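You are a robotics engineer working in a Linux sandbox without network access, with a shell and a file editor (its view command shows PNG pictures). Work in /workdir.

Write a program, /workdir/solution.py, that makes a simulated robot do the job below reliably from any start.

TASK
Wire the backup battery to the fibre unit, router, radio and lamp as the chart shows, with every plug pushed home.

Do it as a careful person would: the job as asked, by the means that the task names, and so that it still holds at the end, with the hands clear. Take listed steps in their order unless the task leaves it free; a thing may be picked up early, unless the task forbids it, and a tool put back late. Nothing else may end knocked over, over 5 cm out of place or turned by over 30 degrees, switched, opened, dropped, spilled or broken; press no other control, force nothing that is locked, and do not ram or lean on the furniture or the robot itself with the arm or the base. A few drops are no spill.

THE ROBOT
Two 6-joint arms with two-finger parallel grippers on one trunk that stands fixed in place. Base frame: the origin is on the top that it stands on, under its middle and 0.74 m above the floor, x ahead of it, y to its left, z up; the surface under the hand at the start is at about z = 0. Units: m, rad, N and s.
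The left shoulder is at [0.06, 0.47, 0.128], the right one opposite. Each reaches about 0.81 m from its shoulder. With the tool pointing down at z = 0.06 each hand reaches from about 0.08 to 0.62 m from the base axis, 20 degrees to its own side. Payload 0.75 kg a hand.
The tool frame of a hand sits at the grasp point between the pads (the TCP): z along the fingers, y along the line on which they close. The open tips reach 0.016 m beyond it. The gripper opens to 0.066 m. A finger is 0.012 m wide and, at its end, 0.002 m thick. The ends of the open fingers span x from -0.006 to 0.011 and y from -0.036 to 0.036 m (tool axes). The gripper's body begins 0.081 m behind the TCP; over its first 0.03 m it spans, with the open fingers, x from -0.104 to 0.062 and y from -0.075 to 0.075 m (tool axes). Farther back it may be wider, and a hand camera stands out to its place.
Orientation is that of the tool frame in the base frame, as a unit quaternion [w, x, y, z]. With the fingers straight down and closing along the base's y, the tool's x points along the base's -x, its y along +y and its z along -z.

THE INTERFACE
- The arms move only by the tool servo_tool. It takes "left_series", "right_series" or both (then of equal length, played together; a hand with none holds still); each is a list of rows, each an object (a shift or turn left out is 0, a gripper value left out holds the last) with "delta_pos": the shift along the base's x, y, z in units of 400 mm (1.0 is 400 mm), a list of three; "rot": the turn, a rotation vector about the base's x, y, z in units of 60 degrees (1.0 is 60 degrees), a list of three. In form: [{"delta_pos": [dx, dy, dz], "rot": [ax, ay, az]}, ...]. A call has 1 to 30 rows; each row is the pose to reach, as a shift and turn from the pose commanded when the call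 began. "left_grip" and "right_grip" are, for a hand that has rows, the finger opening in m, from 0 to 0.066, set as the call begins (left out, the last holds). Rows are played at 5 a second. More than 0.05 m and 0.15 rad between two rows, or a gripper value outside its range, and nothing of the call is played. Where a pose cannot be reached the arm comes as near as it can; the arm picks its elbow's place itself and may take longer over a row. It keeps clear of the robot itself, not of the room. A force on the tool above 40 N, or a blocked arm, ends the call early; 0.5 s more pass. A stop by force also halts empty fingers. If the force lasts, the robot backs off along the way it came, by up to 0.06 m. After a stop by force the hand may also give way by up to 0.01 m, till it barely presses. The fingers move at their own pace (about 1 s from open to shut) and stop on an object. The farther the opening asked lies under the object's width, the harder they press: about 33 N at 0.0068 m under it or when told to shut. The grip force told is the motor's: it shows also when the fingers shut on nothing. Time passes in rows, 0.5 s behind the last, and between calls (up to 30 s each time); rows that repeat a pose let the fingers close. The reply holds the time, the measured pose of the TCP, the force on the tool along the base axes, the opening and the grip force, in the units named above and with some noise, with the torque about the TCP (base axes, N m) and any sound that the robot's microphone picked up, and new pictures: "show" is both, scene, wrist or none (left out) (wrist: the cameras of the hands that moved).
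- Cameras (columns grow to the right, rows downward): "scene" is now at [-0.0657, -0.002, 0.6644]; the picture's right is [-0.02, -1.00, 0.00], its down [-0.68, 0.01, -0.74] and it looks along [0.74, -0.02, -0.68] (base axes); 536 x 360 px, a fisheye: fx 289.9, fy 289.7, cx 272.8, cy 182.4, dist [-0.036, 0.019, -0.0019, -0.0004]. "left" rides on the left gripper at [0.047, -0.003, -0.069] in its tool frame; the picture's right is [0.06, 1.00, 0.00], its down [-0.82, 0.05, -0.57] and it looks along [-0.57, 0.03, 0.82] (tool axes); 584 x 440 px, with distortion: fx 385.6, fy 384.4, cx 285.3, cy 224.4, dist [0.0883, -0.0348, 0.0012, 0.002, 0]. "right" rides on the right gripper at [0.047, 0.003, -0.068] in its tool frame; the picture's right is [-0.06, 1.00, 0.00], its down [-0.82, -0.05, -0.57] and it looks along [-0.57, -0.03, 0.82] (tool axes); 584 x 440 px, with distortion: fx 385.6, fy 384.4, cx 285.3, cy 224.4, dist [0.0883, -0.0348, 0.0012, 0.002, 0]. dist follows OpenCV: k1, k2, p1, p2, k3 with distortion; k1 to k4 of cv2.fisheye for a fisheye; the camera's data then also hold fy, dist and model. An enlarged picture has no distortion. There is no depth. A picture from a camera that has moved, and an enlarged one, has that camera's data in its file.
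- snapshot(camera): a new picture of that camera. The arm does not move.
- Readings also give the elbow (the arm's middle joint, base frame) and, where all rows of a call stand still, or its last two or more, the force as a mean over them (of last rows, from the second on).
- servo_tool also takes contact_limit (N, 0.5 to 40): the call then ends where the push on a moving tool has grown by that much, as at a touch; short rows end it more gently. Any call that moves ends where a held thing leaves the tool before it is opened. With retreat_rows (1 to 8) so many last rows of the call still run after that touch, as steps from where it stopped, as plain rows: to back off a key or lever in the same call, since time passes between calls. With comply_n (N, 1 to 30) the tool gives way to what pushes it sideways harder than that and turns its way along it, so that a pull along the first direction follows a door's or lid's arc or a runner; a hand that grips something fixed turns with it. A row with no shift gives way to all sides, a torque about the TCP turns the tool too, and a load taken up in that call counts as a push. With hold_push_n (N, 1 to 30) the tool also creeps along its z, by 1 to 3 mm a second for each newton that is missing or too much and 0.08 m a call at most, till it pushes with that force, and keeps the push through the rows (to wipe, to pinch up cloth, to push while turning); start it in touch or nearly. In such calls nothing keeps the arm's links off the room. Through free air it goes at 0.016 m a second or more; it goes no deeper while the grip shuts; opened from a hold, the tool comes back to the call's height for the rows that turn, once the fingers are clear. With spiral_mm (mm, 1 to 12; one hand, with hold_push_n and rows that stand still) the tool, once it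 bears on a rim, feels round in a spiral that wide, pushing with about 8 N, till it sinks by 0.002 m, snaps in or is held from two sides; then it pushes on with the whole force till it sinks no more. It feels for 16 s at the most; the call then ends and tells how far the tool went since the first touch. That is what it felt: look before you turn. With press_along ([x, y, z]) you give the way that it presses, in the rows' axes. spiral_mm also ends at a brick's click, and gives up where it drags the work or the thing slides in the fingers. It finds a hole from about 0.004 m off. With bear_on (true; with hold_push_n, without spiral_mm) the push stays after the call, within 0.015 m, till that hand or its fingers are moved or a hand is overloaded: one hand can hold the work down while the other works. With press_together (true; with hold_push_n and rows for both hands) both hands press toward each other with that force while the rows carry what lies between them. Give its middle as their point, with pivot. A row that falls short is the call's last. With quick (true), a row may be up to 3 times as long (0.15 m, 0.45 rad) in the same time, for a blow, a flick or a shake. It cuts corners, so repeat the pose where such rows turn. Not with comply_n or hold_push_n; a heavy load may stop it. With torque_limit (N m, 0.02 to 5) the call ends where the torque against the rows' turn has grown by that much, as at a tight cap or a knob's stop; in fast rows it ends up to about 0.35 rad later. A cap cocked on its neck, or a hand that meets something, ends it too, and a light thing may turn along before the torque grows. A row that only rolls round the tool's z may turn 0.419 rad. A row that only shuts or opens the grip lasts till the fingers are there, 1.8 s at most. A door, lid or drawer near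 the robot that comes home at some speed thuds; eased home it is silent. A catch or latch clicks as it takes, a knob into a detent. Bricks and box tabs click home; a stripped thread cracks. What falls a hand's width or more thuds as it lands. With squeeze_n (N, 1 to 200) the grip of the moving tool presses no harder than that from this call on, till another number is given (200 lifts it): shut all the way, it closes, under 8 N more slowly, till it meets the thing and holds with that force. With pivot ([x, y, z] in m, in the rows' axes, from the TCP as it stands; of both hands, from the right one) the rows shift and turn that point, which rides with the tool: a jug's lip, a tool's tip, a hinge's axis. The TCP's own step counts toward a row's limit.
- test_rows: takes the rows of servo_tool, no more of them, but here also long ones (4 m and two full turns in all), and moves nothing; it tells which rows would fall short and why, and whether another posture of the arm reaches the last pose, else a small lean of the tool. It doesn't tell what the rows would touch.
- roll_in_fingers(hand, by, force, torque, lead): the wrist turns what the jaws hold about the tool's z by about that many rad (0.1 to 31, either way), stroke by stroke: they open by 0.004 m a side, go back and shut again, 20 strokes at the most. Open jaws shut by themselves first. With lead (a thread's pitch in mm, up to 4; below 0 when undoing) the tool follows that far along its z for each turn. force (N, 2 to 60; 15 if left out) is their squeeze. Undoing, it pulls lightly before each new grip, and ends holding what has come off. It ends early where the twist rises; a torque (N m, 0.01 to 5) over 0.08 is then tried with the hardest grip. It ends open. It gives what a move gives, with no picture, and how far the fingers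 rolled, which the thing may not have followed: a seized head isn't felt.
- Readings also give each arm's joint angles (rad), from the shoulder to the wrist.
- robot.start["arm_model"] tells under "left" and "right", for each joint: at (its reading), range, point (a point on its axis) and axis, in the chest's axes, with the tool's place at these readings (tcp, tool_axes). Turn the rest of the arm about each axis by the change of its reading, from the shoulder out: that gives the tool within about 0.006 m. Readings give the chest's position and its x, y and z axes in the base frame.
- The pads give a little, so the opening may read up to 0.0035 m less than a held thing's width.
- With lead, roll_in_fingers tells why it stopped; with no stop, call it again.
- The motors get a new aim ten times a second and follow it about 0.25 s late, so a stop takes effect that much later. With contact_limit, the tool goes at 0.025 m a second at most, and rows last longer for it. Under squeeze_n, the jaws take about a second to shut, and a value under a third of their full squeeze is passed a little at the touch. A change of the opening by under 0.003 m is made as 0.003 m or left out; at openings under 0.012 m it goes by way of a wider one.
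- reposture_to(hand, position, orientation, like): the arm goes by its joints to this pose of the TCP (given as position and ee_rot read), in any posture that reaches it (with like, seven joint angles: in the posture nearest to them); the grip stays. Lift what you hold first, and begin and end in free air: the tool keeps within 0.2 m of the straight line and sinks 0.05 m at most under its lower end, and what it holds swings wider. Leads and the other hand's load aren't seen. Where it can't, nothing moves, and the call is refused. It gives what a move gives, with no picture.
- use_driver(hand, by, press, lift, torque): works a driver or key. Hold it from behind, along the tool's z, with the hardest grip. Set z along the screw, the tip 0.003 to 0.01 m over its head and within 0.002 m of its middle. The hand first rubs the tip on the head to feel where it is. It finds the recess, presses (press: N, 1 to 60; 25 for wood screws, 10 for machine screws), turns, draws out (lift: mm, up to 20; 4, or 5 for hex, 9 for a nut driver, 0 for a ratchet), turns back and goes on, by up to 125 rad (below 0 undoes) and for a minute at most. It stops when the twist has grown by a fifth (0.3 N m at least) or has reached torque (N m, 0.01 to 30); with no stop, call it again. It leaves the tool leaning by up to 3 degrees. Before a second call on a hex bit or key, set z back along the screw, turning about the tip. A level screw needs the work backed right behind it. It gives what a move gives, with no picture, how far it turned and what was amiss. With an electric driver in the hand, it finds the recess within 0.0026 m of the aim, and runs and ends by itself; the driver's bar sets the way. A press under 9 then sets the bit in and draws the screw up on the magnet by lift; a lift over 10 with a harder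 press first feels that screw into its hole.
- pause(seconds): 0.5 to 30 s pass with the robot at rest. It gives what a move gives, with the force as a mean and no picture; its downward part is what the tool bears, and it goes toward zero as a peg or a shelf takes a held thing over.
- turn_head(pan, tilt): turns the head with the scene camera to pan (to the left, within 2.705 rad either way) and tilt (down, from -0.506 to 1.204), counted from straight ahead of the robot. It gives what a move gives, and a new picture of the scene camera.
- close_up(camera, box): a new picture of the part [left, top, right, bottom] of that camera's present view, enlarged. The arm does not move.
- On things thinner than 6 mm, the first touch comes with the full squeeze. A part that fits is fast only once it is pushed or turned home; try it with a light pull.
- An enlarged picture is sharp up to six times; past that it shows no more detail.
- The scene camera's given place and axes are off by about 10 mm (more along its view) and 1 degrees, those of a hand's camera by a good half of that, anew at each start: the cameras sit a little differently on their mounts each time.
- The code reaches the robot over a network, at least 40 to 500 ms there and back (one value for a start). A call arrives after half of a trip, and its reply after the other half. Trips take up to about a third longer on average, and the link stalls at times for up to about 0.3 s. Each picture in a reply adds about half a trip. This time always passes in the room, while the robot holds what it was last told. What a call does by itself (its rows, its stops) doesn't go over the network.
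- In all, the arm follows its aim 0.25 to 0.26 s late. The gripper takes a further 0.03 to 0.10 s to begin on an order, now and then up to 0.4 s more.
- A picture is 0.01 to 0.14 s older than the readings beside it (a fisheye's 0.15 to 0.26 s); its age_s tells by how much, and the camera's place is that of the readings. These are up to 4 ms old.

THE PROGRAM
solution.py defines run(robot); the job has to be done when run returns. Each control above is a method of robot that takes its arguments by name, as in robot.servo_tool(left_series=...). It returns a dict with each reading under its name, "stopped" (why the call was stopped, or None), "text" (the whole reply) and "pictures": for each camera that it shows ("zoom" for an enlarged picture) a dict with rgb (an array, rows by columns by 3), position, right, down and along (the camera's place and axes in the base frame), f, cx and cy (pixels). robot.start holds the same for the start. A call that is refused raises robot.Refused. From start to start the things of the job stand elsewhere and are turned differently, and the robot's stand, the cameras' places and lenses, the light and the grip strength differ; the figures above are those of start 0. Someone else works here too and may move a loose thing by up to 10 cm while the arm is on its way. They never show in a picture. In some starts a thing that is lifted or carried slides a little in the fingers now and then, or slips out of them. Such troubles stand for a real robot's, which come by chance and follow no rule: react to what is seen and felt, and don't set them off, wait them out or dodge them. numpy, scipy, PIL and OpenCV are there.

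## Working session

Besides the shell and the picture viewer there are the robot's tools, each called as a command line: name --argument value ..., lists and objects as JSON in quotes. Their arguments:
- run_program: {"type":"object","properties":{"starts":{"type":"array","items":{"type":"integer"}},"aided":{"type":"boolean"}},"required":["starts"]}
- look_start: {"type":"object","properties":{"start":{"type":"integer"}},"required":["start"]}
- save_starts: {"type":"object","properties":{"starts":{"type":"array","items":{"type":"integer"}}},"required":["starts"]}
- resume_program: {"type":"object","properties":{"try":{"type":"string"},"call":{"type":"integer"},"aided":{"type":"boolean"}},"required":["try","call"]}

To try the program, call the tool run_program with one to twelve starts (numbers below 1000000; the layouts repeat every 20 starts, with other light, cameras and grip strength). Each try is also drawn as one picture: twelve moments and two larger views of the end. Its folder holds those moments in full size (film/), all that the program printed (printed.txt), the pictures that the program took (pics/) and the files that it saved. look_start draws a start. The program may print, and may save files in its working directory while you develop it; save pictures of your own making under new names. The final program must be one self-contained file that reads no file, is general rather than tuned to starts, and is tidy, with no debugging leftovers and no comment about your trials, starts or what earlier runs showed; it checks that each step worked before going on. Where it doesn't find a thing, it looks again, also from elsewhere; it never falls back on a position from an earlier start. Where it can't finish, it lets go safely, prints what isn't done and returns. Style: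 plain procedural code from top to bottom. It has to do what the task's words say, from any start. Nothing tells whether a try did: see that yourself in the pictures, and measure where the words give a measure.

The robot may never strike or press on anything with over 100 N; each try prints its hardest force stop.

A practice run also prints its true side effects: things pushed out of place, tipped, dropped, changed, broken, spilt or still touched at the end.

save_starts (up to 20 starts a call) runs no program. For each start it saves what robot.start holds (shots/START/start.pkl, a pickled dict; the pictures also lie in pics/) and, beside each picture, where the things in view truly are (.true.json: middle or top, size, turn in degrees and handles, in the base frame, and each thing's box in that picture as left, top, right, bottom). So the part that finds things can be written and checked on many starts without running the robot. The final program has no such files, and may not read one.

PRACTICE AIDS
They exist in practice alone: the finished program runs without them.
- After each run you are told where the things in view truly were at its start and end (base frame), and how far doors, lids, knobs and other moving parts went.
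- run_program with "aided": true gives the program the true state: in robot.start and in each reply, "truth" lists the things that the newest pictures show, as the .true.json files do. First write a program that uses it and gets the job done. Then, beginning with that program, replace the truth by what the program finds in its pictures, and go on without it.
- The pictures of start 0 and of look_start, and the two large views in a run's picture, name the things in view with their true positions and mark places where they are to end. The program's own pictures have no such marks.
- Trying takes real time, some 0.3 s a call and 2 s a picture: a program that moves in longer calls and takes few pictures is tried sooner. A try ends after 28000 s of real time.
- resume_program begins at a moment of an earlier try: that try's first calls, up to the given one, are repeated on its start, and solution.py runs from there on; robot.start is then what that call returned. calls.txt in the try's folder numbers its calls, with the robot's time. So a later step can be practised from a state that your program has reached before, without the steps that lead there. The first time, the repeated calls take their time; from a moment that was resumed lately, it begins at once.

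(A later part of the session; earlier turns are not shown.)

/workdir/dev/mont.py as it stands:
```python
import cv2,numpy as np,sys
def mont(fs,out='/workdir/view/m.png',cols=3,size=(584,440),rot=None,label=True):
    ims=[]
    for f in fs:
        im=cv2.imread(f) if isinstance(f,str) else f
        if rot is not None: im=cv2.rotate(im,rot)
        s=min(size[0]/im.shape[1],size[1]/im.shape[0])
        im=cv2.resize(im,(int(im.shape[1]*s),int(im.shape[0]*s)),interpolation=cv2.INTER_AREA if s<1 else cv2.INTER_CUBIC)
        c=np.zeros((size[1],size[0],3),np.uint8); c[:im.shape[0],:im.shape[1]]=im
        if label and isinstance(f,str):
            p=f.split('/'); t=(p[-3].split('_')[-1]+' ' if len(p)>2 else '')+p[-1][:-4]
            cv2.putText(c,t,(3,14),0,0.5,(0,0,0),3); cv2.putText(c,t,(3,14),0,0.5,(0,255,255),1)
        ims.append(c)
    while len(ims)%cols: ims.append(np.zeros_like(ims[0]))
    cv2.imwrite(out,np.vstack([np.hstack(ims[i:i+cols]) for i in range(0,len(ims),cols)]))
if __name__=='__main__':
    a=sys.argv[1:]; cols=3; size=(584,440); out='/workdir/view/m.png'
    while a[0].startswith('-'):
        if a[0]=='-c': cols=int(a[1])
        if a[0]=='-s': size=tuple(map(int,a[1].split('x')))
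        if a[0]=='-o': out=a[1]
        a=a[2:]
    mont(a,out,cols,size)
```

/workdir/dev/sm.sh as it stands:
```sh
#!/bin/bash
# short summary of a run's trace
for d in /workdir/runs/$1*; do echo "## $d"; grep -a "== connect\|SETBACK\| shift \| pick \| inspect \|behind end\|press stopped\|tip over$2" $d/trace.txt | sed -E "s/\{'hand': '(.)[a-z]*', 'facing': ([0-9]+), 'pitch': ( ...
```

```bash
cd /workdir; cat src/p8_push.py src/p9_main.py; cat dev/trace.py
```

```text
# ---------------------------------------------------------------- pushing a plug into its socket

# How far a socket may be from where it is thought to be: seen whole, and seen half hidden by the plug.
CLEAR_SPREAD = [0.003] * 3 + [0.03] * 3
HIDDEN_SPREAD = [0.00001, 0.002, 0.002] + [0.0002] * 3
HOME_GAP = 0.0007
# The sideways force (N) that each push adds for every metre that the fingers are off the socket's axis, and its limit.
STEERING, MOST_ASIDE = 1200.0, 5.0


def sight(job, hand, plug, socket, reach, spread):
    """Look at the socket past a plug, given in the tool's frame; gives the socket as seen, and how the plug stands to it."""
    view = close_up(job, hand, placed(box([0.0], *[(-0.011 - reach, 0.011 + reach)] * 2), socket.place, socket.axes))
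    if view is None:
        raise Setback('the socket of the %s is out of view' % socket.name)
    pose = placed(plug.place, *view.tool), view.tool[1] @ plug.axes
    covers = ([placed(corners, *view.tool) for corners in fingers(opening(job, hand))]
              + [placed(corners, *pose) for corners in (plug_body(plug.kind), plug_tip(plug.kind))])
    parts, inwards, ray = socket_parts(socket.kind), socket.axes[:, 0], unit(socket.place - view.place)
    if spread is CLEAR_SPREAD:
        fit = fit_socket(view, socket, reach, covers)
    else:
        _, place = slide_shape(view, parts, socket.place, socket.axes, reach, 40, covers=covers)
        place = place - ray * ((place - socket.place) @ inwards) / (ray @ inwards)
        fit = fit_shape(view, parts, place, socket.axes, spread, 10, covers)
    seen = altered(socket, **vars(fit))
    seen.ray = ray @ seen.axes
    seen.miss = (placed([BODY / 2 + KINDS[plug.kind].length, 0, 0], *pose) - seen.place) @ seen.axes
    seen.slant = pose[1][:, 0] @ seen.axes
    # Once the tip is in the hole, the upper rim of the body tells how far it has yet to go.
    half = KINDS[plug.kind].body[1] / 2
    rim = (placed([BODY / 2, 0, half], *pose) - seen.place) @ seen.axes
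    seen.gap = (rim[2] - half) * seen.ray[0] / seen.ray[2] - rim[0]
    trace(' sight', seen.share, 'miss', seen.miss * 1000, 'gap', seen.gap * 1000, np.degrees(turn_vector(seen.axes.T @ pose[1])), 'at', seen.place * 1000, np.degrees(turn_vector(seen.axes @ INWARDS)), 'F', job.reading[hand + '_contact_force'])
    if seen.share < 0.35:
        raise Setback('the socket of the %s is not in sight' % socket.name)
    return seen


def pose_before(job, hand, held, socket, gap):
    """The tool pose that puts the held plug's tip at a gap from the socket, leant about the tip if the arm needs it."""
    place, axes = tool_for(*plug_before(socket, gap), held)
    tip = placed(held.tip, place, axes)
    for _ in range(2):
        axes = lean_to_reach(job, hand, tip - axes @ held.tip, axes)
    return tip - axes @ held.tip, axes


def tip_from(job, hand, held, socket):
    """Where the readings put the held plug's tip, in the socket's axes."""
    return (placed(held.tip, *tool_pose(job, hand)) - socket.place) @ socket.axes


def press(job, hand, held, socket, push, aside=(0.0, 0.0)):
    """Aim the joints so that the tip, on the socket's axis, bears in and aside with these forces; gives whether it may."""
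    place, axes = tool_for(*plug_before(socket, -tip_from(job, hand, held, socket)[0] - 0.0001 * min(push, 10)), held)
    joints = inverse(hand, place, axes)
    jacobian, force = forward(hand, joints)[2], socket.axes @ np.r_[push, aside]
    job.way[hand] = joint_ways(jacobian, socket.axes[:, 0])
    torques = jacobian.T @ np.r_[force, np.cross(axes @ held.tip, force)]
    aim = joints + SAG + job.trim[hand] + FRICTION * job.way[hand] + torques / STIFFNESS
    try:
        play(job, hand, list(np.linspace(job.aim[hand], aim, 5)[1:]) + [aim])
    except Setback:
        if 'left the tool' in job.reading['stopped']:
            raise
        trace('press stopped', push, job.reading['stopped'][:70])
        return False
    return True


def check_hold(job, hand, held, socket):
    """Look at the held plug again, and make sure that it can be pushed home as it is held."""
    held, length = held_now(job, hand, held), KINDS[held.kind].length
    place, axes = tool_for(*plug_before(socket, -length), held)
    deep_enough = held.place[2] < (0.018 if held.kind == 'round' else 0.0195)
    if not deep_enough or held.tip[0] > -length - 0.006 or not feasible(job, hand, place, axes, -0.01):
        raise Setback('the %s plug sits badly in the fingers' % held.colour)
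    return held


def approach(job, hand, held, socket, deeper):
    """Bring the tip up to the hole in short steps, looking after each; gives the plug as held and the socket as seen."""
    behind, _, above = (job.mount[hand].place - held.tip) @ held.axes
    clear = np.clip(-0.014 * behind / above, 0.018, 0.045)
    travel(job, hand, *pose_before(job, hand, held, socket, clear + 0.012), heights=CARRY_HEIGHTS, pace=0.02)
    held, seen = held_now(job, hand, held), socket
    for gap, reach in ((clear + 0.006, 0.012), (clear, 0.005)):
        nudge(job, hand, *pose_before(job, hand, held, seen, gap), pace=0.002, gain=0.8)
        seen = sight(job, hand, held, seen, reach, CLEAR_SPREAD)
    socket.place, socket.axes = seen.place, seen.axes
    held = check_hold(job, hand, held, seen)
    seen.place = seen.place + seen.axes @ seen.ray * deeper / seen.ray[0]
    for gap, gain in ((0.7 * clear, 0.6), (0.011, 0.5), (0.007, 0.35), (0.003, 0.3)):
        nudge(job, hand, *pose_before(job, hand, held, seen, gap), pace=0.001 if gap < 0.012 else 0.002, gain=gain)
        seen = sight(job, hand, held, seen, 0.004, HIDDEN_SPREAD)
    move(job, hand, pose_before(job, hand, held, seen, -0.0015), pace=0.001)
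    return held, seen


def settle_on_tip(seen):
    """A tip that is in the hole shows how far along the line of sight the socket truly is."""
    shift = seen.ray * seen.miss[2] / seen.ray[2]
    seen.place, seen.miss = seen.place + seen.axes @ shift, seen.miss - shift


def drive_in(job, hand, held, seen):
    """Push harder and harder, steering the plug straight; gives the socket as seen at the end."""
    now, length = held, KINDS[held.kind].length
    aside, was_home, allowed = np.zeros(2), False, True
    for push in range(5, 27, 3):
        now = held_now(job, hand, now)
        seen = sight(job, hand, now, seen, 0.003, HIDDEN_SPREAD)
        seen.inside = min(seen.miss[0], length - seen.gap) > 0.28 * length
        seen.home = was_home and seen.gap < HOME_GAP
        slid = (held.place - now.place) @ held.axes[:, 0]
        trace('drive', push - 3, aside, seen.inside, 'slid', slid * 1000)
        trace_state(job, held=held, seen=seen)
        if seen.home or slid > 0.002 or not allowed or push > 23:
            break
        if seen.inside:
            settle_on_tip(seen)
        elif push > 14 or np.linalg.norm(seen.miss[1:]) > (0.003 if push == 5 else 0.0016):
            break
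        was_home = seen.inside and seen.gap < HOME_GAP
        grip_off = seen.miss[1:] - (BODY / 2 + length - PUSH_GRIP) * seen.slant[1:]
        aside = np.clip(aside - STEERING * grip_off * (not was_home), -MOST_ASIDE, MOST_ASIDE)
        allowed = press(job, hand, held, seen, push, aside)
    return seen


def insert(job, grip, held, socket):
    """Put the held plug into its socket, push it as far as the grip allows, and let go."""
    hand, deeper = grip.hand, SOCKETS[socket.name][2]
    held.axes = held.axes @ turn(X * np.radians(grip.lean))
    socket.axes, socket.hand = job.tilt[hand] @ job.board.axes @ INWARDS, hand
    for _ in range(5):
        held, seen = approach(job, hand, held, socket, deeper)
        job.holding, socket.filled = 'plugged', True
        seen = drive_in(job, hand, held, seen)
        press(job, hand, held, seen, 0.0)
        if seen.inside:
            socket.pushes = 2 if seen.home else 0
            return let_go(job, hand)
        # The tip stood on the plate, which shows how far off the plate truly is.
        deeper += np.clip(seen.miss[0] - 0.0005, -0.0007, 0.0007)
        job.holding, socket.filled = 'loose', False
        move(job, hand, pose_before(job, hand, held, seen, 0.015), pace=0.003)
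    raise Setback('the %s plug does not find the hole of the %s' % (held.colour, socket.name))


def inspect(job, socket):
    """Look at a socket with the empty hand; gives it as seen, with the plug that sits in it, or None if none does."""
    hand, kind, colour = socket.hand, socket.kind, socket.colour
    grip = stances(job, socket, COLLAR_GRIP, LEANS, [hand])[0]
    place, axes = push_pose(job, socket, grip, -KINDS[kind].length, COLLAR_GRIP)
    travel(job, hand, place - axes[:, 2] * 0.025, axes, grip=0.036, heights=CARRY_HEIGHTS)
    home, axes = plug_before(socket, 0.002 - KINDS[kind].length)
    view = close_up(job, hand, placed(box(*[(-0.026, 0.026)] * 2, [0.0]), home, axes))
    covers = [placed(corners, *view.tool) for corners in fingers(opening(job, hand))]
    plug = SimpleNamespace(share=0.0)
    for cocked in (0 * Y, -0.15 * Y, 0.15 * Z, -0.15 * Z, 0.15 * Y):
        _, place = slide_shape(view, [(plug_body(kind), MIX[colour])], home, axes @ turn(cocked), 0.011, 40,
                               np.linspace(-0.008, 0.008, 5), covers)
        fit = fit_plug(view, colour, kind, place, axes @ turn(cocked), [0.004] * 3 + [0.03, 0.07, 0.07], covers)
        plug = max(plug, fit, key=lambda candidate: candidate.share)
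        if plug.share > 0.85:
            break
    plug.axes = rolled_like(plug.axes, axes)
    tip = (placed([BODY / 2 + KINDS[kind].length, 0, 0], plug.place, plug.axes) - socket.place) @ axes
    trace('inspect', socket.name, vars(grip), plug.share, tip * 1000, np.degrees(turn_vector(axes.T @ plug.axes)))
    if plug.share < 0.5 or np.abs(tip[1:]).max() > 0.01 or not has_colour(view, plug):
        return None
    seen = sight(job, hand, in_tool(view, plug), socket, 0.007, HIDDEN_SPREAD)
    if abs(seen.miss[1]) > 0.002 or abs(seen.miss[2]) > 0.004:
        return None
    settle_on_tip(seen)
    seen.plug, seen.grip = plug, grip
    return seen


def push_from_behind(job, seen):
    """Shut the fingers on the collar of a plug that is not yet home, and push on the back of its body."""
    hand, inwards = seen.hand, seen.axes[:, 0]
    collar = placed(COLLAR_GRIP * X, seen.plug.place, seen.plug.axes)
    straight = altered(seen.plug, place=collar - inwards * COLLAR_GRIP, axes=seen.axes)
    place, axes = grip_pose(straight, altered(seen.grip, roll=seen.grip.lean), COLLAR_GRIP)
    place = place + axes[:, 2] * 0.001
    set_grip(job, hand, 0.03)
    move(job, hand, (place - inwards * 0.01 - axes[:, 2] * 0.015, axes), (place - inwards * 0.01, axes), pace=0.004)
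    for short in (0.006, 0.003, 0.0, 0.0, 0.0, 0.0):
        nudge(job, hand, place - inwards * short, axes, pace=0.001, gain=0.5)
        if np.linalg.norm(tool_pose(job, hand)[0] - place) < 0.002:
            break
    held = in_tool(SimpleNamespace(tool=tool_pose(job, hand)), straight)
    job.holding = 'plugged'
    set_grip(job, hand, 0.0)
    trace('behind', opening(job, hand), (tool_pose(job, hand)[0] - place) @ seen.axes * 1000)
    trace_state(job, held=held, seen=seen)
    if not 0.004 < opening(job, hand) < 0.0085:
        raise Setback('the fingers missed the collar of the %s plug' % held.colour)
    aside = np.zeros(2)
    for push in (6, 10, 14, 17, 20, 23, 26):
        trace(' behind', push, tip_from(job, hand, held, seen) * 1000, aside, job.reading[hand + '_contact_force'])
        aside = np.clip(aside - STEERING * tip_from(job, hand, held, seen)[1:] * [0.7, 0.3], -MOST_ASIDE, MOST_ASIDE)
        if not press(job, hand, held, seen, push, aside):
            break
    trace(' behind end', tip_from(job, hand, held, seen) * 1000, job.reading[hand + '_contact_force'])
    press(job, hand, held, seen, 0.0)
    let_go(job, hand, 0.026)


# ---------------------------------------------------------------- reading the chart

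# The chart's colours, as parts of its paper's white. Each row has a port, a lead's stripe and a device's label.
STRIPES = {'yellow': (0.97, 0.83, 0.2), 'blue': (0.22, 0.38, 0.8), 'white': (1.02, 1.02, 1.05), 'orange': (1.0, 0.52, 0.2)}
LABELS = {'fibre unit': (1.02, 1.02, 1.05), 'router': (0.18, 0.18, 0.2), 'radio': (0.85, 0.24, 0.22), 'lamp': (0.22, 0.55, 0.38)}
PORT_COLUMN = (0.47, 0.5, 0.55)


def best_order(rows):
    """For each cell, the best sum that gives each row one name of its own, and the number of that order."""
    sums = np.array([sum(rows[name][row] for row, name in enumerate(order)) for order in permutations(rows)])
    return sums.max(0), sums.argmax(0)


def match_chart(job, view):
    """Lay four rows over the chart, at all places and slants; gives the best match and its rows."""
    best = (0.0, None)
    for slant in np.linspace(-0.12, 0.12, 7):
        across, height = np.meshgrid(np.arange(-0.2, 0.22, 0.004), np.arange(0.44, 0.08, -0.001))
        height = height + slant * across
        points = np.stack([-0.19 - 0.36 * (height - 0.26), across, height], -1)
        rgb = sample(view.smooth, project(view, placed(points, job.board.place, job.board.axes)))
        rgb = rgb / np.percentile(rgb[110:250, 35:70], 70, axis=(0, 1))

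        def rows(colour, size, aside, pitch):
            likeness = cv2.blur(np.exp(-((rgb - colour) ** 2).sum(-1) / 0.08), size)
            return [np.roll(likeness, (-row * pitch, -aside), (0, 1))[30:170, 25:80] for row in range(4)]

        for pitch in range(39, 49):
            leads, lead_order = best_order({name: rows(colour, (20, 3), 0, pitch) for name, colour in STRIPES.items()})
            devices, device_order = best_order({name: rows(colour, (6, 24), 25, pitch) for name, colour in LABELS.items()})
            total = (leads + devices + sum(rows(PORT_COLUMN, (5, 40), -24, pitch))) / 12
            cell = np.unravel_index(total.argmax(), total.shape)
            if total[cell] > best[0]:
                best = (total[cell], list(zip(PORTS, list(permutations(STRIPES))[lead_order[cell]],
                                              list(permutations(LABELS))[device_order[cell]])))
    return best


def read_chart(job):
    """Gives the chart's rows: port, colour of the lead and device."""
    middle = placed([-0.19, 0.01, 0.26], job.board.place, job.board.axes)
    for hand, across in (('left', 0.30), ('right', 0.30), ('left', 0.24), ('right', 0.24)):
        travel(job, hand, *aim_camera(job, hand, np.array([0.49, across * SIDE[hand], 0.25]), middle, 40 * SIDE[hand]),
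               grip=0.066, heights=(0.2,))
        score, rows = match_chart(job, snapshot(job, hand))
        trace('chart', score, rows)
        if score > 0.55:
            return rows
    raise Setback('the chart cannot be read')


# ---------------------------------------------------------------- the job

# How far to the side each device's plug is laid at first.
DRAWS = {'fibre unit': 0.5, 'router': 0.42, 'lamp': 0.5, 'radio': 0.42}


def recover(job):
    """After a setback, lay down or leave what the hand holds, and draw the hand back."""
    hand = job.busy
    for _ in range(3) if hand else ():
        try:
            place, axes = tool_pose(job, hand)
            if job.holding == 'loose' and opening(job, hand) > 0.002:
                clear = place + X * max(0.0, job.board.place[0] + 0.1 - place[0])
                move(job, hand, (clear, axes), (np.r_[clear[:2], min(place[2], 0.022)], axes), pace=0.008)
            elif job.holding == 'plugged':
                move(job, hand, (place, axes))
            return let_go(job, hand, max(0.032, opening(job, hand)))
        except (Setback, job.robot.Refused):
            job.holding = None
            if tool_pose(job, hand)[0][2] > 0.06:
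                with suppress(job.robot.Refused):
                    renew_command(job, hand)


def attempt(job, step, *arguments, tries):
    """Try a step till it says that it is done; gives whether it is."""
    job.glimpsed = None
    for _ in range(tries):
        try:
            if step(job, *arguments):
                return True
        except (Setback, job.robot.Refused) as setback:
            print('Setback:', setback)
            trace('SETBACK', setback)
            job.setbacks += 1
            recover(job)
            if isinstance(setback, Lost):
                break
    return False


def draw_aside(job, device):
    """Draw a lead by its device end to that side of the table, which brings its other end clear of the far side's leads."""
    side, port = np.sign(device.across), job.sockets[device.mate]
    far = [0.2, 0.6 * side, 0.125] if SIDE[port.stances[0].hand] == side else [0.2, 0.54 * side, 0.085]
    plug = find_plug(job, device, 0.31)
    device.lies = plug.place[1]
    spots = free_spots(job, plug, placed([0.09, DRAWS[device.name] * side, 0], job.board.place, job.board.axes))
    device.lies = shift_plug(job, plug, spots, wrap(180 + 10 * side - bearing_of(plug.axes)),
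                             placed(far, job.board.place, job.board.axes))
    port.lies = job.board.place[1] + 0.1 * side
    return True


def lay_ready(job, plug, socket):
    """Lay a plug down before its socket, so that the hand that is to push it in can take it."""
    side = SIDE[socket.stances[0].hand]
    shoulder, spots = SHOULDER * [1, side, 0], free_spots(job, plug, socket.place + 0.11 * X)
    # The lead may draw the plug off its spot, and turn it back; so each time it is turned farther.
    good = [cell for cell in spots if all(pushing_grip(job, lying(plug.kind, cell + 0.03 * unit(cell - shoulder), turned), socket, 0.012)
                                          for turned in (180, 180 + 22 * side))]
    nearer = sorted(spots[::3], key=lambda cell: np.linalg.norm(cell - shoulder))
    turn_by = wrap(180 + 35 * side - bearing_of(plug.axes)) + 25 * side * (socket.lays % 3)
    socket.lays += 1
    socket.lies = shift_plug(job, plug, good + nearer, turn_by)
    socket.tried = False


def connect(job, socket):
    """Take the next step towards a plug that is home in this socket; gives whether it is seen to be."""
    trace('== connect', socket.name, job.reading['time_s'])
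    trace_state(job)
    if socket.filled:
        seen = inspect(job, socket)
        # A plug that two hard pushes have moved no farther stands at its stop.
        if seen and seen.gap < HOME_GAP * (1 + min(socket.pushes, 2) / 2):
            return True
        job.changes += 1
        if seen:
            push_from_behind(job, seen)
            socket.pushes += 1
            return False
        socket.filled, socket.pushes = False, 0
    job.changes += 1
    try:
        plug = find_plug(job, socket, 1.2)
    except Lost:
        # It may sit in its socket after all; the next round looks there again.
        socket.filled = socket.hand is not None
        raise
    # Where the last try went wrong from the place where the plug lay, it is first laid elsewhere.
    level = lying(plug.kind, plug.place, bearing_of(plug.axes))
    grip = None if socket.tried or on_edge(plug) else pushing_grip(job, level, socket, 0.008)
    socket.lies = plug.place[1]
    if grip:
        socket.tried = True
        held = held_now(job, grip.hand, pick_up(job, plug, grip, [PUSH_GRIP], firmly=True))
        socket.lies = socket.place[1]
        insert(job, grip, held, socket)
    else:
        lay_ready(job, plug, socket)
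    return False


def survey(job):
    """Learn the cameras, find the sockets and give each its lead from the chart."""
    calibrate_cameras(job)
    find_board(job)
    find_sockets(job)
    for port, colour, device in read_chart(job):
        for socket, mate in ((job.sockets[port], device), (job.sockets[device], port)):
            vars(socket).update(colour=colour, mate=mate, hand=None, tried=False, pushes=0, lays=0)
            socket.lies = job.board.place[1] + (0.3 * np.sign(socket.across) if mate == port else 0.0)
            socket.stances = stances(job, socket, PUSH_GRIP, LEANS if socket.kind == 'round' else [0])
            trace(socket.name, colour, [(grip.hand, grip.pitch, grip.lean) for grip in socket.stances])
    return True


def run(robot):
    job = new_job(robot)
    for hand in HANDS:
        take_command(job, hand, *park_pose(hand))
    undone = list(SOCKETS)
    if attempt(job, survey, tries=2):
        trace_state(job)
        for name in DRAWS:
            attempt(job, draw_aside, job.sockets[name], tries=3)
        order = [job.sockets[name] for name in ('USB B', 'USB A', '9 V', '12 V', 'router', 'fibre unit', 'radio', 'lamp')]
        # Handling one lead can loosen another, so the last round is one in which nothing had to be touched.
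        for _ in range(4):
            job.changes = 0
            undone = [socket.name for socket in order if not attempt(job, connect, socket, tries=10)]
            if not job.changes:
                break
    for hand in HANDS:
        attempt(job, park, hand, tries=1)
    print('Not done: the plugs of ' + ', '.join(undone) if undone else 'All eight plugs are home.')

import pickle as _pickle, copy as _copy
class _Proxy:
    def __init__(self,robot,first=0):
        self._r=robot; self.start=robot.start; self.Refused=robot.Refused; self.n=first; self.t=robot.start.get('time_s',0); self.job=None; self.log=[]
    def __getattr__(self,k):
        f=getattr(self._r,k)
        def call(**kw):
            self.n+=1; r=f(**kw); self.t=r.get('time_s',self.t)
            if r.get('truth'):
                with open('truth.txt','a') as g: g.write('%d '%self.n+'; '.join('%s %s y%d t%d h%d'%(t['name'].replace(' plug',''),t['centre'],t['yaw'],t['tilt'],1000*(t['foot_top_z'][1]-t['foot_top_z'][0])) for t in r['truth'] if 'plug' in t['name'])+'\n')
            return r
        return call
_P=[None]
def _fmt(a):
    if isinstance(a,(float,np.floating)): return '%.4g'%a if abs(a)>=0.1 else '%.3f'%a
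    if isinstance(a,(np.ndarray,list,tuple)): return '['+' '.join(_fmt(b) for b in a)+']'
    return str(a)
def trace(*a):
    p=_P[0]
    with open('trace.txt','a') as f: f.write('%d %.0f '%(p.n,p.t)+' '.join(_fmt(b) for b in a)+'\n')
def trace_state(job,**kw):
    d={k:v for k,v in vars(job).items() if k not in('robot','reading','lens')}; d['reading']={k:v for k,v in job.reading.items() if k!='pictures'}
    d['lens']={h:SimpleNamespace(**{**vars(v),'rgb':np.zeros((440,584,0)),'smooth':None}) for h,v in job.lens.items()}
    _pickle.dump((d,kw),open('job_%d.pkl'%_P[0].n,'wb'))
def trace_servo(job,hand):
    r=job.reading
    with open('servo.txt','a') as f: f.write(' '.join('%.5f'%v for v in np.r_[_P[0].n,SIDE[hand],bool(r['stopped']),job.aim[hand],joints_now(job,hand),r[hand+'_contact_force'],r[hand+'_moment'],job.way[hand],job.trim[hand]])+'\n')
_new_job=new_job
def new_job(robot):
    _P[0]=_Proxy(robot); return _new_job(_P[0])
def load(robot,run,n):
    import glob
    d,kw=_pickle.load(open(glob.glob('/workdir/runs/%s*/job_%d.pkl'%(run,n))[0],'rb')); _P[0]=_Proxy(robot,n)
    return SimpleNamespace(**d,robot=_P[0]),SimpleNamespace(**kw)
_attempt=attempt
def attempt(job,step,*a,tries):
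    if _P[0].t>LIMIT and step is not park: return False
    return _attempt(job,step,*a,tries=tries)
LIMIT=2600
```

```bash
cd /workdir; for s in 22 23; do bash dev/sm.sh 042_start$s | cut -c1-150 | awk '{k=$0; sub(/^[0-9]* [0-9]* /,"",k); if(k!=p && k!=q) print; q=p; p=k}' | head -120; done
```

```text
## /workdir/runs/042_start22
45 102 shift [0.358 -0.246 0.009] -102.3 to [0.412 -0.574 0.006] 170 r f0 p0 r0
48 108 pick yellow round r f0 p0 r-10 [0.350 -0.258 0.011] -101.8 0.000 [0 0] [0 0]
70 160 shift [0.474 -0.325 0.009] -71.18 to [0.412 -0.494 0.006] 170 r f0 p0 r0
73 166 pick blue round r f0 p0 r0 [0.470 -0.326 0.008] -70.85 -0.009 [0 53] [0 32]
98 222 shift [0.424 -0.014 0.013] 85.05 to [0.412 0.425 0.006] -170 l f0 p10 r0
101 227 pick orange round l f0 p30 r0 [0.438 -0.014 0.014] 86.34 0.000 [0 0] [0 0]
124 283 shift [0.553 0.192 0.003] 88.81 to [0.412 0.345 0.005] -170 l f0 p0 r0
128 290 pick white small l f0 p0 r0 [0.567 0.190 0.006] 87.93 0.000 [0 0] [0 0]
143 326 == connect USB B 325.5
151 346 pick orange flat l f180 p8 r0 [0.464 0.045 0.005] -103.7 -0.005 [55 22] [4 22]
151 346 SETBACK the orange plug cannot be taken this way
154 352 == connect USB B 352.2
156 358 shift [0.464 0.045 0.005] -103.7 to [0.412 0.061 0.005] -145 l f0 p0 r0
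160 368 pick orange flat l f0 p0 r0 [0.466 0.045 0.007] -102.3 0.008 [2 61] [0 35]
173 397 == connect USB B 396.7
180 411 pick orange flat l f180 p8 r0 [0.419 0.059 0.018] -131.4 -0.005 [0 18] [0 14]
180 411 SETBACK the orange plug cannot be taken this way
183 417 == connect USB B 417.4
185 422 shift [0.419 0.059 0.018] -131.4 to [0.427 0.150 0.005] -120 l f0 p0 r0
189 431 pick orange flat l f0 p0 r0 [0.415 0.058 0.016] -131.5 -0.005 [1 0] [1 0]
202 460 == connect USB B 460.5
209 478 pick orange flat l f180 p8 r0 [0.433 0.159 0.013] -95.13 -0.005 [0 0] [0 0]
217 493 SETBACK the orange plug is not between the fingers
221 501 == connect USB B 500.8
227 512 shift [0.418 0.156 0.005] -97.84 to [0.412 0.061 0.005] -95 l f0 p0 r0
231 522 pick orange flat l f0 p0 r0 [0.430 0.156 0.012] -96.93 0.004 [0 0] [0 0]
244 550 == connect USB B 550.1
252 570 pick orange flat l f180 p8 r8 [0.417 0.078 0.015] -75.94 -0.005 [0 0] [0 0]
260 584 SETBACK the orange plug is not between the fingers
264 593 == connect USB B 592.8
270 605 shift [0.407 0.075 0.007] -76.33 to [0.412 0.061 0.005] -145 l f0 p0 r0
274 616 pick orange flat l f0 p0 r-10 [0.418 0.075 0.016] -75.23 -0.005 [0 0] [0 0]
287 645 == connect USB B 645.4
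294 660 pick orange flat l f180 p8 r8 [0.412 0.060 0.013] -123.9 -0.005 [0 0] [0 0]
306 682 SETBACK the socket of the USB B is not in sight
310 691 == connect USB B 691
315 698 shift [0.391 -0.024 0.003] -143 to [0.412 0.061 0.005] -120 l f0 p-10 r0
320 714 pick orange flat l f0 p-30 r10 [0.408 -0.019 0.017] -141.2 -0.009 [4 0] [0 0]
333 743 == connect USB A 743.3
343 771 shift [0.548 0.022 0.003] -119.7 to [0.412 -0.020 0.005] 145 l f0 p20 r20
350 790 pick white flat l f0 p0 r20 [0.561 0.022 0.008] -120.8 -0.009 [0 1] [0 0]
363 820 == connect USB A 819.8
373 845 pick white flat r f180 p11 r0 [0.409 -0.037 0.007] 161.9 -0.005 [0 0] [0 0]
412 897 press stopped 17 : the force on the tool passed its limit 
418 905 == connect USB A 905.3
420 908 inspect USB A r f180 p18 r0 0.961 [12.55 2.214 -0.825] [-0.004 -0.456 1.014]
421 908 == connect 9 V 907.6
426 916 shift [0.500 -0.187 0.008] -145.2 to [0.427 -0.18 0.006] 145 r f0 p0 r0
430 927 pick yellow round r f0 p0 r0 [0.499 -0.187 0.008] -144.9 0.000 [0 0] [0 0]
444 958 == connect 9 V 958.5
451 974 pick yellow round r f180 p18 r0 [0.425 -0.184 0.005] 138.5 -0.005 [0 0] [0 0]
493 1032 == connect 9 V 1032
495 1034 inspect 9 V r f180 p18 r0 0.991 [11.53 1.73 -1.524] [-0.009 1.189 -0.848]
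496 1034 == connect 12 V 1034
502 1045 pick blue round r f180 p18 r0 [0.417 -0.141 0.003] -174 0.000 [0 20] [0 20]
502 1045 SETBACK the blue plug cannot be taken this way
505 1051 == connect 12 V 1051
507 1055 shift [0.417 -0.141 0.003] -174 to [0.427 -0.085 0.006] 145 r f0 p0 r0
511 1067 pick blue round r f0 p0 r0 [0.423 -0.140 0.003] -173.1 -0.009 [0 15] [0 15]
524 1096 == connect 12 V 1096
531 1111 pick blue round r f180 p18 r0 [0.422 -0.088 0.003] 119.2 -0.005 [0 0] [0 0]
573 1170 == connect 12 V 1170
575 1173 inspect 12 V r f180 p18 r0 0.962 [11.56 2.223 -0.846] [-0.004 0.780 -0.608]
576 1173 == connect router 1173
600 1227 SETBACK the blue plug lies out of reach
603 1241 == connect router 1241
615 1277 == connect router 1277
627 1313 == connect router 1313
639 1349 == connect router 1349
651 1384 == connect router 1384
663 1420 == connect router 1420
675 1456 == connect router 1456
687 1493 == connect router 1493
699 1529 == connect router 1529
711 1565 == connect fibre unit 1565
726 1592 SETBACK the yellow plug lies out of reach
729 1605 == connect fibre unit 1605
743 1648 == connect fibre unit 1648
757 1690 == connect fibre unit 1690
771 1732 == connect fibre unit 1732
785 1774 == connect fibre unit 1774
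799 1817 == connect fibre unit 1817
813 1860 == connect fibre unit 1860
827 1902 == connect fibre unit 1902
841 1944 == connect fibre unit 1944
855 1986 == connect radio 1986
862 2003 shift [0.484 0.268 0.003] 128 to [0.412 0.144 0.005] -145 l f0 p0 r0
866 2012 pick white small l f0 p0 r0 [0.492 0.274 0.007] 128.5 0.008 [0 0] [0 0]
879 2041 == connect radio 2041
886 2056 pick white small l f180 p26 r0 [0.423 0.144 0.017] -143.4 -0.005 [0 0] [0 0]
925 2112 == connect radio 2112
927 2114 inspect radio l f180 p18 r0 0.954 [9.246 0.413 -1.531] [0.001 0.332 0.381]
928 2114 == connect lamp 2114
933 2124 shift [0.484 0.346 0.005] 110.4 to [0.427 0.270 0.006] -145 l f0 p0 r0
937 2132 pick orange round l f0 p0 r0 [0.489 0.355 0.007] 111.5 0.008 [0 0] [0 0]
950 2162 == connect lamp 2162
957 2177 pick orange round l f180 p18 r0 [0.439 0.277 0.015] -112.5 -0.005 [0 0] [0 0]
999 2236 == connect lamp 2236
1001 2238 inspect lamp l f180 p18 r0 0.955 [11.96 1.344 -0.829] [-0.000 0.014 -0.215]
1002 2238 == connect USB B 2238
1007 2247 shift [0.435 0.013 0.011] -110.5 to [0.412 0.061 0.005] -95 r f0 p30 r0
1013 2260 pick orange flat r f0 p10 r0 [0.450 0.004 0.003] -113 0.008 [0 0] [0 0]
1026 2286 == connect USB B 2286
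1035 2307 pick orange flat l f180 p8 r8 [0.412 0.071 0.018] -117.5 -0.005 [0 0] [0 0]
1041 2319 SETBACK the fingers missed the orange plug
1045 2326 == connect USB B 2326
1050 2336 shift [0.399 0.068 0.011] -120.9 to [0.427 0.076 0.005] -145 l f0 p0 r0
1054 2346 pick orange flat l f0 p0 r-10 [0.408 0.069 0.015] -121.1 -0.009 [0 0] [0 0]
1061 2361 tip over [0.397 0.091 0.005] 90 60 -1
1068 2381 == connect USB B 2381
1089 2436 SETBACK the orange plug lies out of reach
1092 2442 == connect USB B 2442
1110 2481 shift [0.355 0.069 0.020] -90.65 to [0.397 0.091 0.005] -95 l f0 p0 r-10
1115 2495 pick orange flat l f0 p0 r-20 [0.363 0.070 0.020] -92.62 0.004 [0 0] [0 0]
1121 2508 SETBACK the fingers missed the orange plug
1124 2514 == connect USB B 2514
1143 2562 shift [0.354 0.067 0.018] -92.05 to [0.397 0.091 0.005] -145 l f0 p0 r0
1147 2573 pick orange flat l f0 p0 r-20 [0.362 0.070 0.020] -92.92 -0.005 [0 0] [0 0]
1154 2588 tip over [0.457 0.165 0.005] 120 -60 1
## /workdir/runs/042_start23
46 93 shift [0.467 -0.280 0.003] -81.19 to [0.411 -0.472 0.006] 170 r f0 p0 r0
49 97 pick yellow round r f0 p0 r0 [0.474 -0.282 0.008] -81.48 0.000 [0 0] [0 0]
75 151 shift [0.495 -0.128 0.003] -99.77 to [0.411 -0.392 0.006] 170 r f0 p0 r0
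78 155 pick blue round r f0 p0 r0 [0.502 -0.129 0.008] -99.69 0.000 [0 0] [0 0]
101 201 shift [0.411 0.333 0.003] 99.1 to [0.411 0.527 0.006] -170 l f0 p0 r0
104 205 pick orange round l f0 p0 r0 [0.419 0.348 0.006] 100.7 0.000 [0 0] [0 0]
127 253 shift [0.562 0.144 0.003] 66.54 to [0.411 0.447 0.005] -170 l f0 p0 r0
130 257 pick white small l f0 p0 r-10 [0.574 0.145 0.006] 66.76 0.000 [0 0] [0 0]
146 292 == connect USB B 291.9
154 308 pick orange flat l f180 p18 r0 [0.446 0.181 0.013] -116.6 -0.005 [0 0] [0 0]
190 346 press stopped 14 : the force on the tool passed its limit a
196 352 == connect USB B 352.3
198 354 inspect USB B l f180 p18 r0 0.979 [10.71 -0.183 0.544] [-0.000 0.509 -0.076]
199 354 == connect USB A 354
205 364 pick white flat l f180 p18 r0 [0.487 0.145 0.003] -108.9 -0.005 [33 1] [0 0]
305 460 press stopped 14 : the force on the tool passed its limit a
373 519 SETBACK the white plug does not find the hole of the USB A
377 528 == connect USB A 527.7
382 534 shift [0.362 0.013 0.013] -144.8 to [0.396 0.089 0.005] -145 l f180 p10 r0
385 539 pick white flat l f180 p20 r0 [0.371 0.024 0.017] -144.8 0.008 [0 0] [0 0]
398 563 == connect USB A 563.3
403 571 shift [0.387 0.059 0.020] 169.6 to [0.396 0.089 0.005] -120 l f0 p0 r-10
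407 579 pick white flat l f0 p-10 r0 [0.390 0.069 0.017] 170.8 0.000 [0 1] [0 1]
414 591 tip over [0.486 0.208 0.005] 90 -30 -1
421 608 == connect USB A 608.3
427 619 shift [0.438 0.156 0.003] 87.33 to [0.396 0.089 0.005] -95 l f0 p0 r-10
431 625 pick white flat l f0 p0 r0 [0.446 0.165 0.003] 88.65 0.008 [59 0] [25 0]
445 654 == connect USB A 654.1
451 668 shift [0.376 0.092 0.011] -86.86 to [0.396 0.103 0.005] -145 l f0 p0 r0
455 679 pick white flat l f0 p0 r-20 [0.388 0.100 0.020] -86.18 0.000 [0 4] [0 2]
462 691 tip over [0.471 0.208 0.005] 120 -60 1
465 702 SETBACK the left arm stopped: : the arm was blocked (forearm on something outside); the commanded pose is now the measured
470 710 == connect USB A 709.8
472 717 SETBACK the left arm stopped: : the force on the tool passed its limit at 40 N (the readings are from after the stop); the
478 720 == connect USB A 719.9
485 733 pick white flat l f180 p26 r0 [0.372 0.154 0.016] -145.2 -0.005 [0 0] [0 0]
524 773 press stopped 17 : the force on the tool passed its limit a
530 779 == connect USB A 779.2
532 782 inspect USB A l f180 p18 r0 0.970 [9.003 2.334 0.435] [0.002 0.236 1.046]
533 782 == connect 9 V 781.7
544 803 shift [0.453 -0.280 0.003] -108.4 to [0.426 -0.049 0.006] 145 r f0 p0 r0
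548 810 pick yellow round r f0 p0 r0 [0.460 -0.282 0.007] -109 0.008 [0 3] [0 0]
561 836 == connect 9 V 836.1
568 849 pick yellow round r f180 p18 r0 [0.428 -0.059 0.011] 122.3 -0.005 [0 2] [0 2]
607 890 press stopped 17 : the arm was blocked; the commanded pose
613 897 == connect 9 V 896.6
615 898 inspect 9 V r f180 p18 r0 0.985 [12.71 -0.967 -1.412] [-0.001 0.278 -0.391]
616 898 == connect 12 V 898.3
623 908 shift [0.443 -0.253 0.003] -109.8 to [0.411 -0.015 0.006] -145 r f0 p0 r0
627 916 pick blue round r f0 p0 r0 [0.450 -0.255 0.007] -110.3 0.004 [0 0] [0 0]
640 941 == connect 12 V 940.6
647 951 pick blue round r f180 p18 r10 [0.408 -0.013 0.011] 152.3 -0.005 [0 0] [0 0]
689 995 == connect 12 V 995.1
691 997 inspect 12 V r f180 p14 r0 0.978 [12.06 -0.528 -1.793] [-0.012 0.916 -1.481]
692 997 == connect router 996.8
713 1040 shift [0.509 0.266 0.003] 88.31 to [0.411 -0.012 0.006] 145 l f0 p10 r10
718 1051 pick blue round l f0 p0 r0 [0.524 0.272 0.007] 89.1 0.004 [0 0] [0 0]
732 1078 == connect router 1078
743 1100 pick blue round r f180 p8 r10 [0.417 -0.022 0.011] -163.5 -0.005 [0 0] [0 0]
785 1144 == connect router 1144
787 1146 inspect router r f180 p18 r0 0.907 [8.044 -1.315 0.509] [-0.018 -2.788 0.738]
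799 1167 press stopped 20 : the force on the tool passed its limit 
799 1167  behind end [5.532 1.049 1.069] [2.8 2.5 -0.8]
803 1173 == connect router 1173
805 1175 inspect router r f180 p18 r0 0.922 [7.677 -1.209 0.580] [-0.009 -2.371 0.448]
817 1196 press stopped 20 : the force on the tool passed its limit 
817 1196  behind end [5.032 0.769 0.964] [2.7 3.1 -0.4]
821 1202 == connect router 1202
823 1204 inspect router r f180 p18 r0 0.916 [7.945 -1.348 0.805] [-0.022 -2.61 0.959]
835 1224 press stopped 20 : the force on the tool passed its limit 
835 1224  behind end [6.009 0.665 1.504] [2.7 2.6 -0.7]
839 1231 == connect router 1231
841 1233 inspect router r f180 p18 r0 0.914 [7.795 -1.262 0.625] [-0.015 -2.243 0.790]
853 1254 press stopped 20 : the arm was blocked; the commanded pose
853 1254  behind end [5.268 0.527 0.925] [3.2 3.7 -0.4]
857 1260 == connect router 1260
859 1262 inspect router r f180 p18 r0 0.921 [7.874 -1.32 0.715] [-0.020 -2.308 1.001]
871 1282 press stopped 20 : the force on the tool passed its limit 
871 1282  behind end [5.393 1.178 1.188] [2.1 2.8 -2.2]
875 1289 == connect router 1289
877 1291 inspect router r f180 p18 r0 0.933 [7.85 -1.404 0.786] [-0.014 -2.43 0.647]
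889 1311 press stopped 20 : the force on the tool passed its limit 
889 1311  behind end [6.343 1.301 1.062] [2.5 3.4 -0.7]
893 1317 == connect router 1317
895 1319 inspect router r f180 p18 r0 0.927 [7.715 -1.151 0.628] [-0.006 -2.501 0.290]
907 1339 press stopped 20 : the force on the tool passed its limit 
907 1339  behind end [7.177 0.343 1.185] [2.1 1.5 0.2]
911 1346 == connect router 1346
913 1348 inspect router r f180 p18 r0 0.962 [10.61 -1.167 1.195] [0.002 0.793 0.341]
914 1348 == connect fibre unit 1348
934 1387 SETBACK the yellow plug lies out of reach
937 1399 == connect fibre unit 1399
949 1432 == connect fibre unit 1432
961 1465 == connect fibre unit 1465
973 1499 == connect fibre unit 1499
985 1532 == connect fibre unit 1532
997 1566 == connect fibre unit 1566
1009 1599 == connect fibre unit 1599
1021 1633 == connect fibre unit 1633
1033 1666 == connect fibre unit 1666
1045 1700 == connect radio 1700
1052 1714 shift [0.426 0.358 0.008] 138.1 to [0.396 0.226 0.005] -145 l f0 p0 r0
1056 1722 pick white small l f0 p0 r0 [0.421 0.375 0.006] 139.4 0.004 [0 0] [0 0]
1069 1747 == connect radio 1747
1076 1762 pick white small l f180 p26 r0 [0.404 0.223 0.017] -138.1 -0.005 [0 0] [0 0]
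1112 1801 press stopped 14 : the force on the tool passed its limit a
1118 1808 == connect radio 1808
1120 1809 inspect radio l f180 p18 r0 0.972 [9.454 -0.684 -1.647] [0.000 0.454 0.091]
1121 1809 == connect lamp 1809
1127 1818 shift [0.452 0.417 0.010] 104.6 to [0.426 0.366 0.006] -145 l f0 p0 r0
1130 1824 pick orange round l f0 p0 r0 [0.445 0.433 0.006] 106.4 0.004 [0 0] [0 0]
1143 1850 == connect lamp 1850
1150 1865 pick orange round l f180 p18 r0 [0.433 0.383 0.015] -112.5 -0.005 [0 0] [0 0]
1192 1911 == connect lamp 1911
1194 1912 inspect lamp l f180 p18 r0 0.954 [11.71 0.575 -0.928] [-0.002 0.604 -0.321]
1195 1912 == connect USB B 1912
1197 1916 inspect USB B l f180 p18 r0 0.974 [10.03 -0.531 0.415] [0.022 -3.46 -0.716]
1198 1916 == connect USB A 1916
1200 1919 inspect USB A l f180 p18 r0 0.963 [8.175 2.239 0.802] [-0.032 -2.338 1.59]
```

```bash
cd /workdir; ls runs/042_start22; ls runs/042_start22/film; cat dev/pc.py; cat dev/sv.py
```

```text
calls.txt
film
film.png
job_1002.pkl
job_1026.pkl
job_1045.pkl
job_1068.pkl
job_1092.pkl
job_1124.pkl
job_1161.pkl
job_1194.pkl
job_1197.pkl
job_1217.pkl
job_1220.pkl
job_1223.pkl
job_1226.pkl
job_1229.pkl
job_1249.pkl
job_1252.pkl
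job_1255.pkl
job_1258.pkl
job_1261.pkl
job_1281.pkl
job_1284.pkl
job_1304.pkl
job_1307.pkl
job_1313.pkl
job_1343.pkl
job_1355.pkl
job_143.pkl
job_154.pkl
job_173.pkl
job_183.pkl
job_202.pkl
job_221.pkl
job_244.pkl
job_264.pkl
job_287.pkl
job_310.pkl
job_333.pkl
job_363.pkl
job_38.pkl
job_399.pkl
job_402.pkl
job_405.pkl
job_408.pkl
job_411.pkl
job_414.pkl
job_418.pkl
job_421.pkl
job_444.pkl
job_477.pkl
job_480.pkl
job_483.pkl
job_486.pkl
job_489.pkl
job_493.pkl
job_496.pkl
job_505.pkl
job_524.pkl
job_557.pkl
job_560.pkl
job_563.pkl
job_566.pkl
job_569.pkl
job_573.pkl
job_576.pkl
job_603.pkl
job_615.pkl
job_627.pkl
job_639.pkl
job_651.pkl
job_663.pkl
job_675.pkl
job_687.pkl
job_699.pkl
job_711.pkl
job_729.pkl
job_743.pkl
job_757.pkl
job_771.pkl
job_785.pkl
job_799.pkl
job_813.pkl
job_827.pkl
job_841.pkl
job_855.pkl
job_879.pkl
job_912.pkl
job_915.pkl
job_918.pkl
job_921.pkl
job_925.pkl
job_928.pkl
job_950.pkl
job_983.pkl
job_986.pkl
job_989.pkl
job_992.pkl
job_995.pkl
job_999.pkl
pics
printed.txt
servo.txt
solution.py
trace.txt
00_0s.png
01_85s.png
02_145s.png
03_294s.png
04_457s.png
05_790s.png
06_980s.png
07_1345s.png
08_1659s.png
09_2268s.png
10_2652s.png
11_2958s.png
# pc.py [-c n] [-s WxH] RUN:call,call ...   montage by call number
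import sys,os,cv2
sys.path.insert(0,'/workdir/dev')
from pv import listing
from mont import mont
a=sys.argv[1:]; cols=4; size=(438,330)
while a[0].startswith('-'):
    if a[0]=='-c': cols=int(a[1])
    if a[0]=='-s': size=tuple(map(int,a[1].split('x')))
    a=a[2:]
ims=[]
for x in a:
    run,cs=x.split(':'); L=listing(run)
    for c in cs.split(','):
        if '-' in c: lo,hi=map(int,c.split('-')); sel=[l for l in L if lo<=l[1]<=hi]
        else: sel=[min(L,key=lambda l:abs(l[1]-int(c)))]
        for t,c,f in sel:
            im=cv2.resize(cv2.imread(f),size,interpolation=cv2.INTER_AREA); s='%s c%d'%(run,c)
            cv2.putText(im,s,(3,14),0,0.5,(0,0,0),3); cv2.putText(im,s,(3,14),0,0.5,(0,255,255),1); ims.append(im)
if os.path.exists('/workdir/view/m.png'): os.remove('/workdir/view/m.png')
mont(ims,cols=cols,size=size)
exec(open('/workdir/dev/off.py').read())
np.set_printoptions(precision=1,suppress=True,linewidth=220)
S=np.loadtxt(glob.glob('/workdir/runs/%s*/servo.txt'%sys.argv[1])[0]); a,b=int(sys.argv[2]),int(sys.argv[3])
for r in S[(S[:,0]>=a)&(S[:,0]<=b)]:
    h='left' if r[1]>0 else 'right'; aim,q,F,way,trim=r[3:9],r[9:15],r[15:18],r[21:27],r[27:33]
    want=aim-SAG-FRICTION*way-trim
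    p,ax,_=forward(h,q); pw=forward(h,want)[0]
    print(int(r[0]),h[0],int(r[2]),'p',p*1000,'want',pw*1000,'short',(want-q)*1000,'way',way.astype(int),'trim',trim*1000,'F',F,'reach %.3f'%np.linalg.norm(wrist_offset(h,p,ax)))
```

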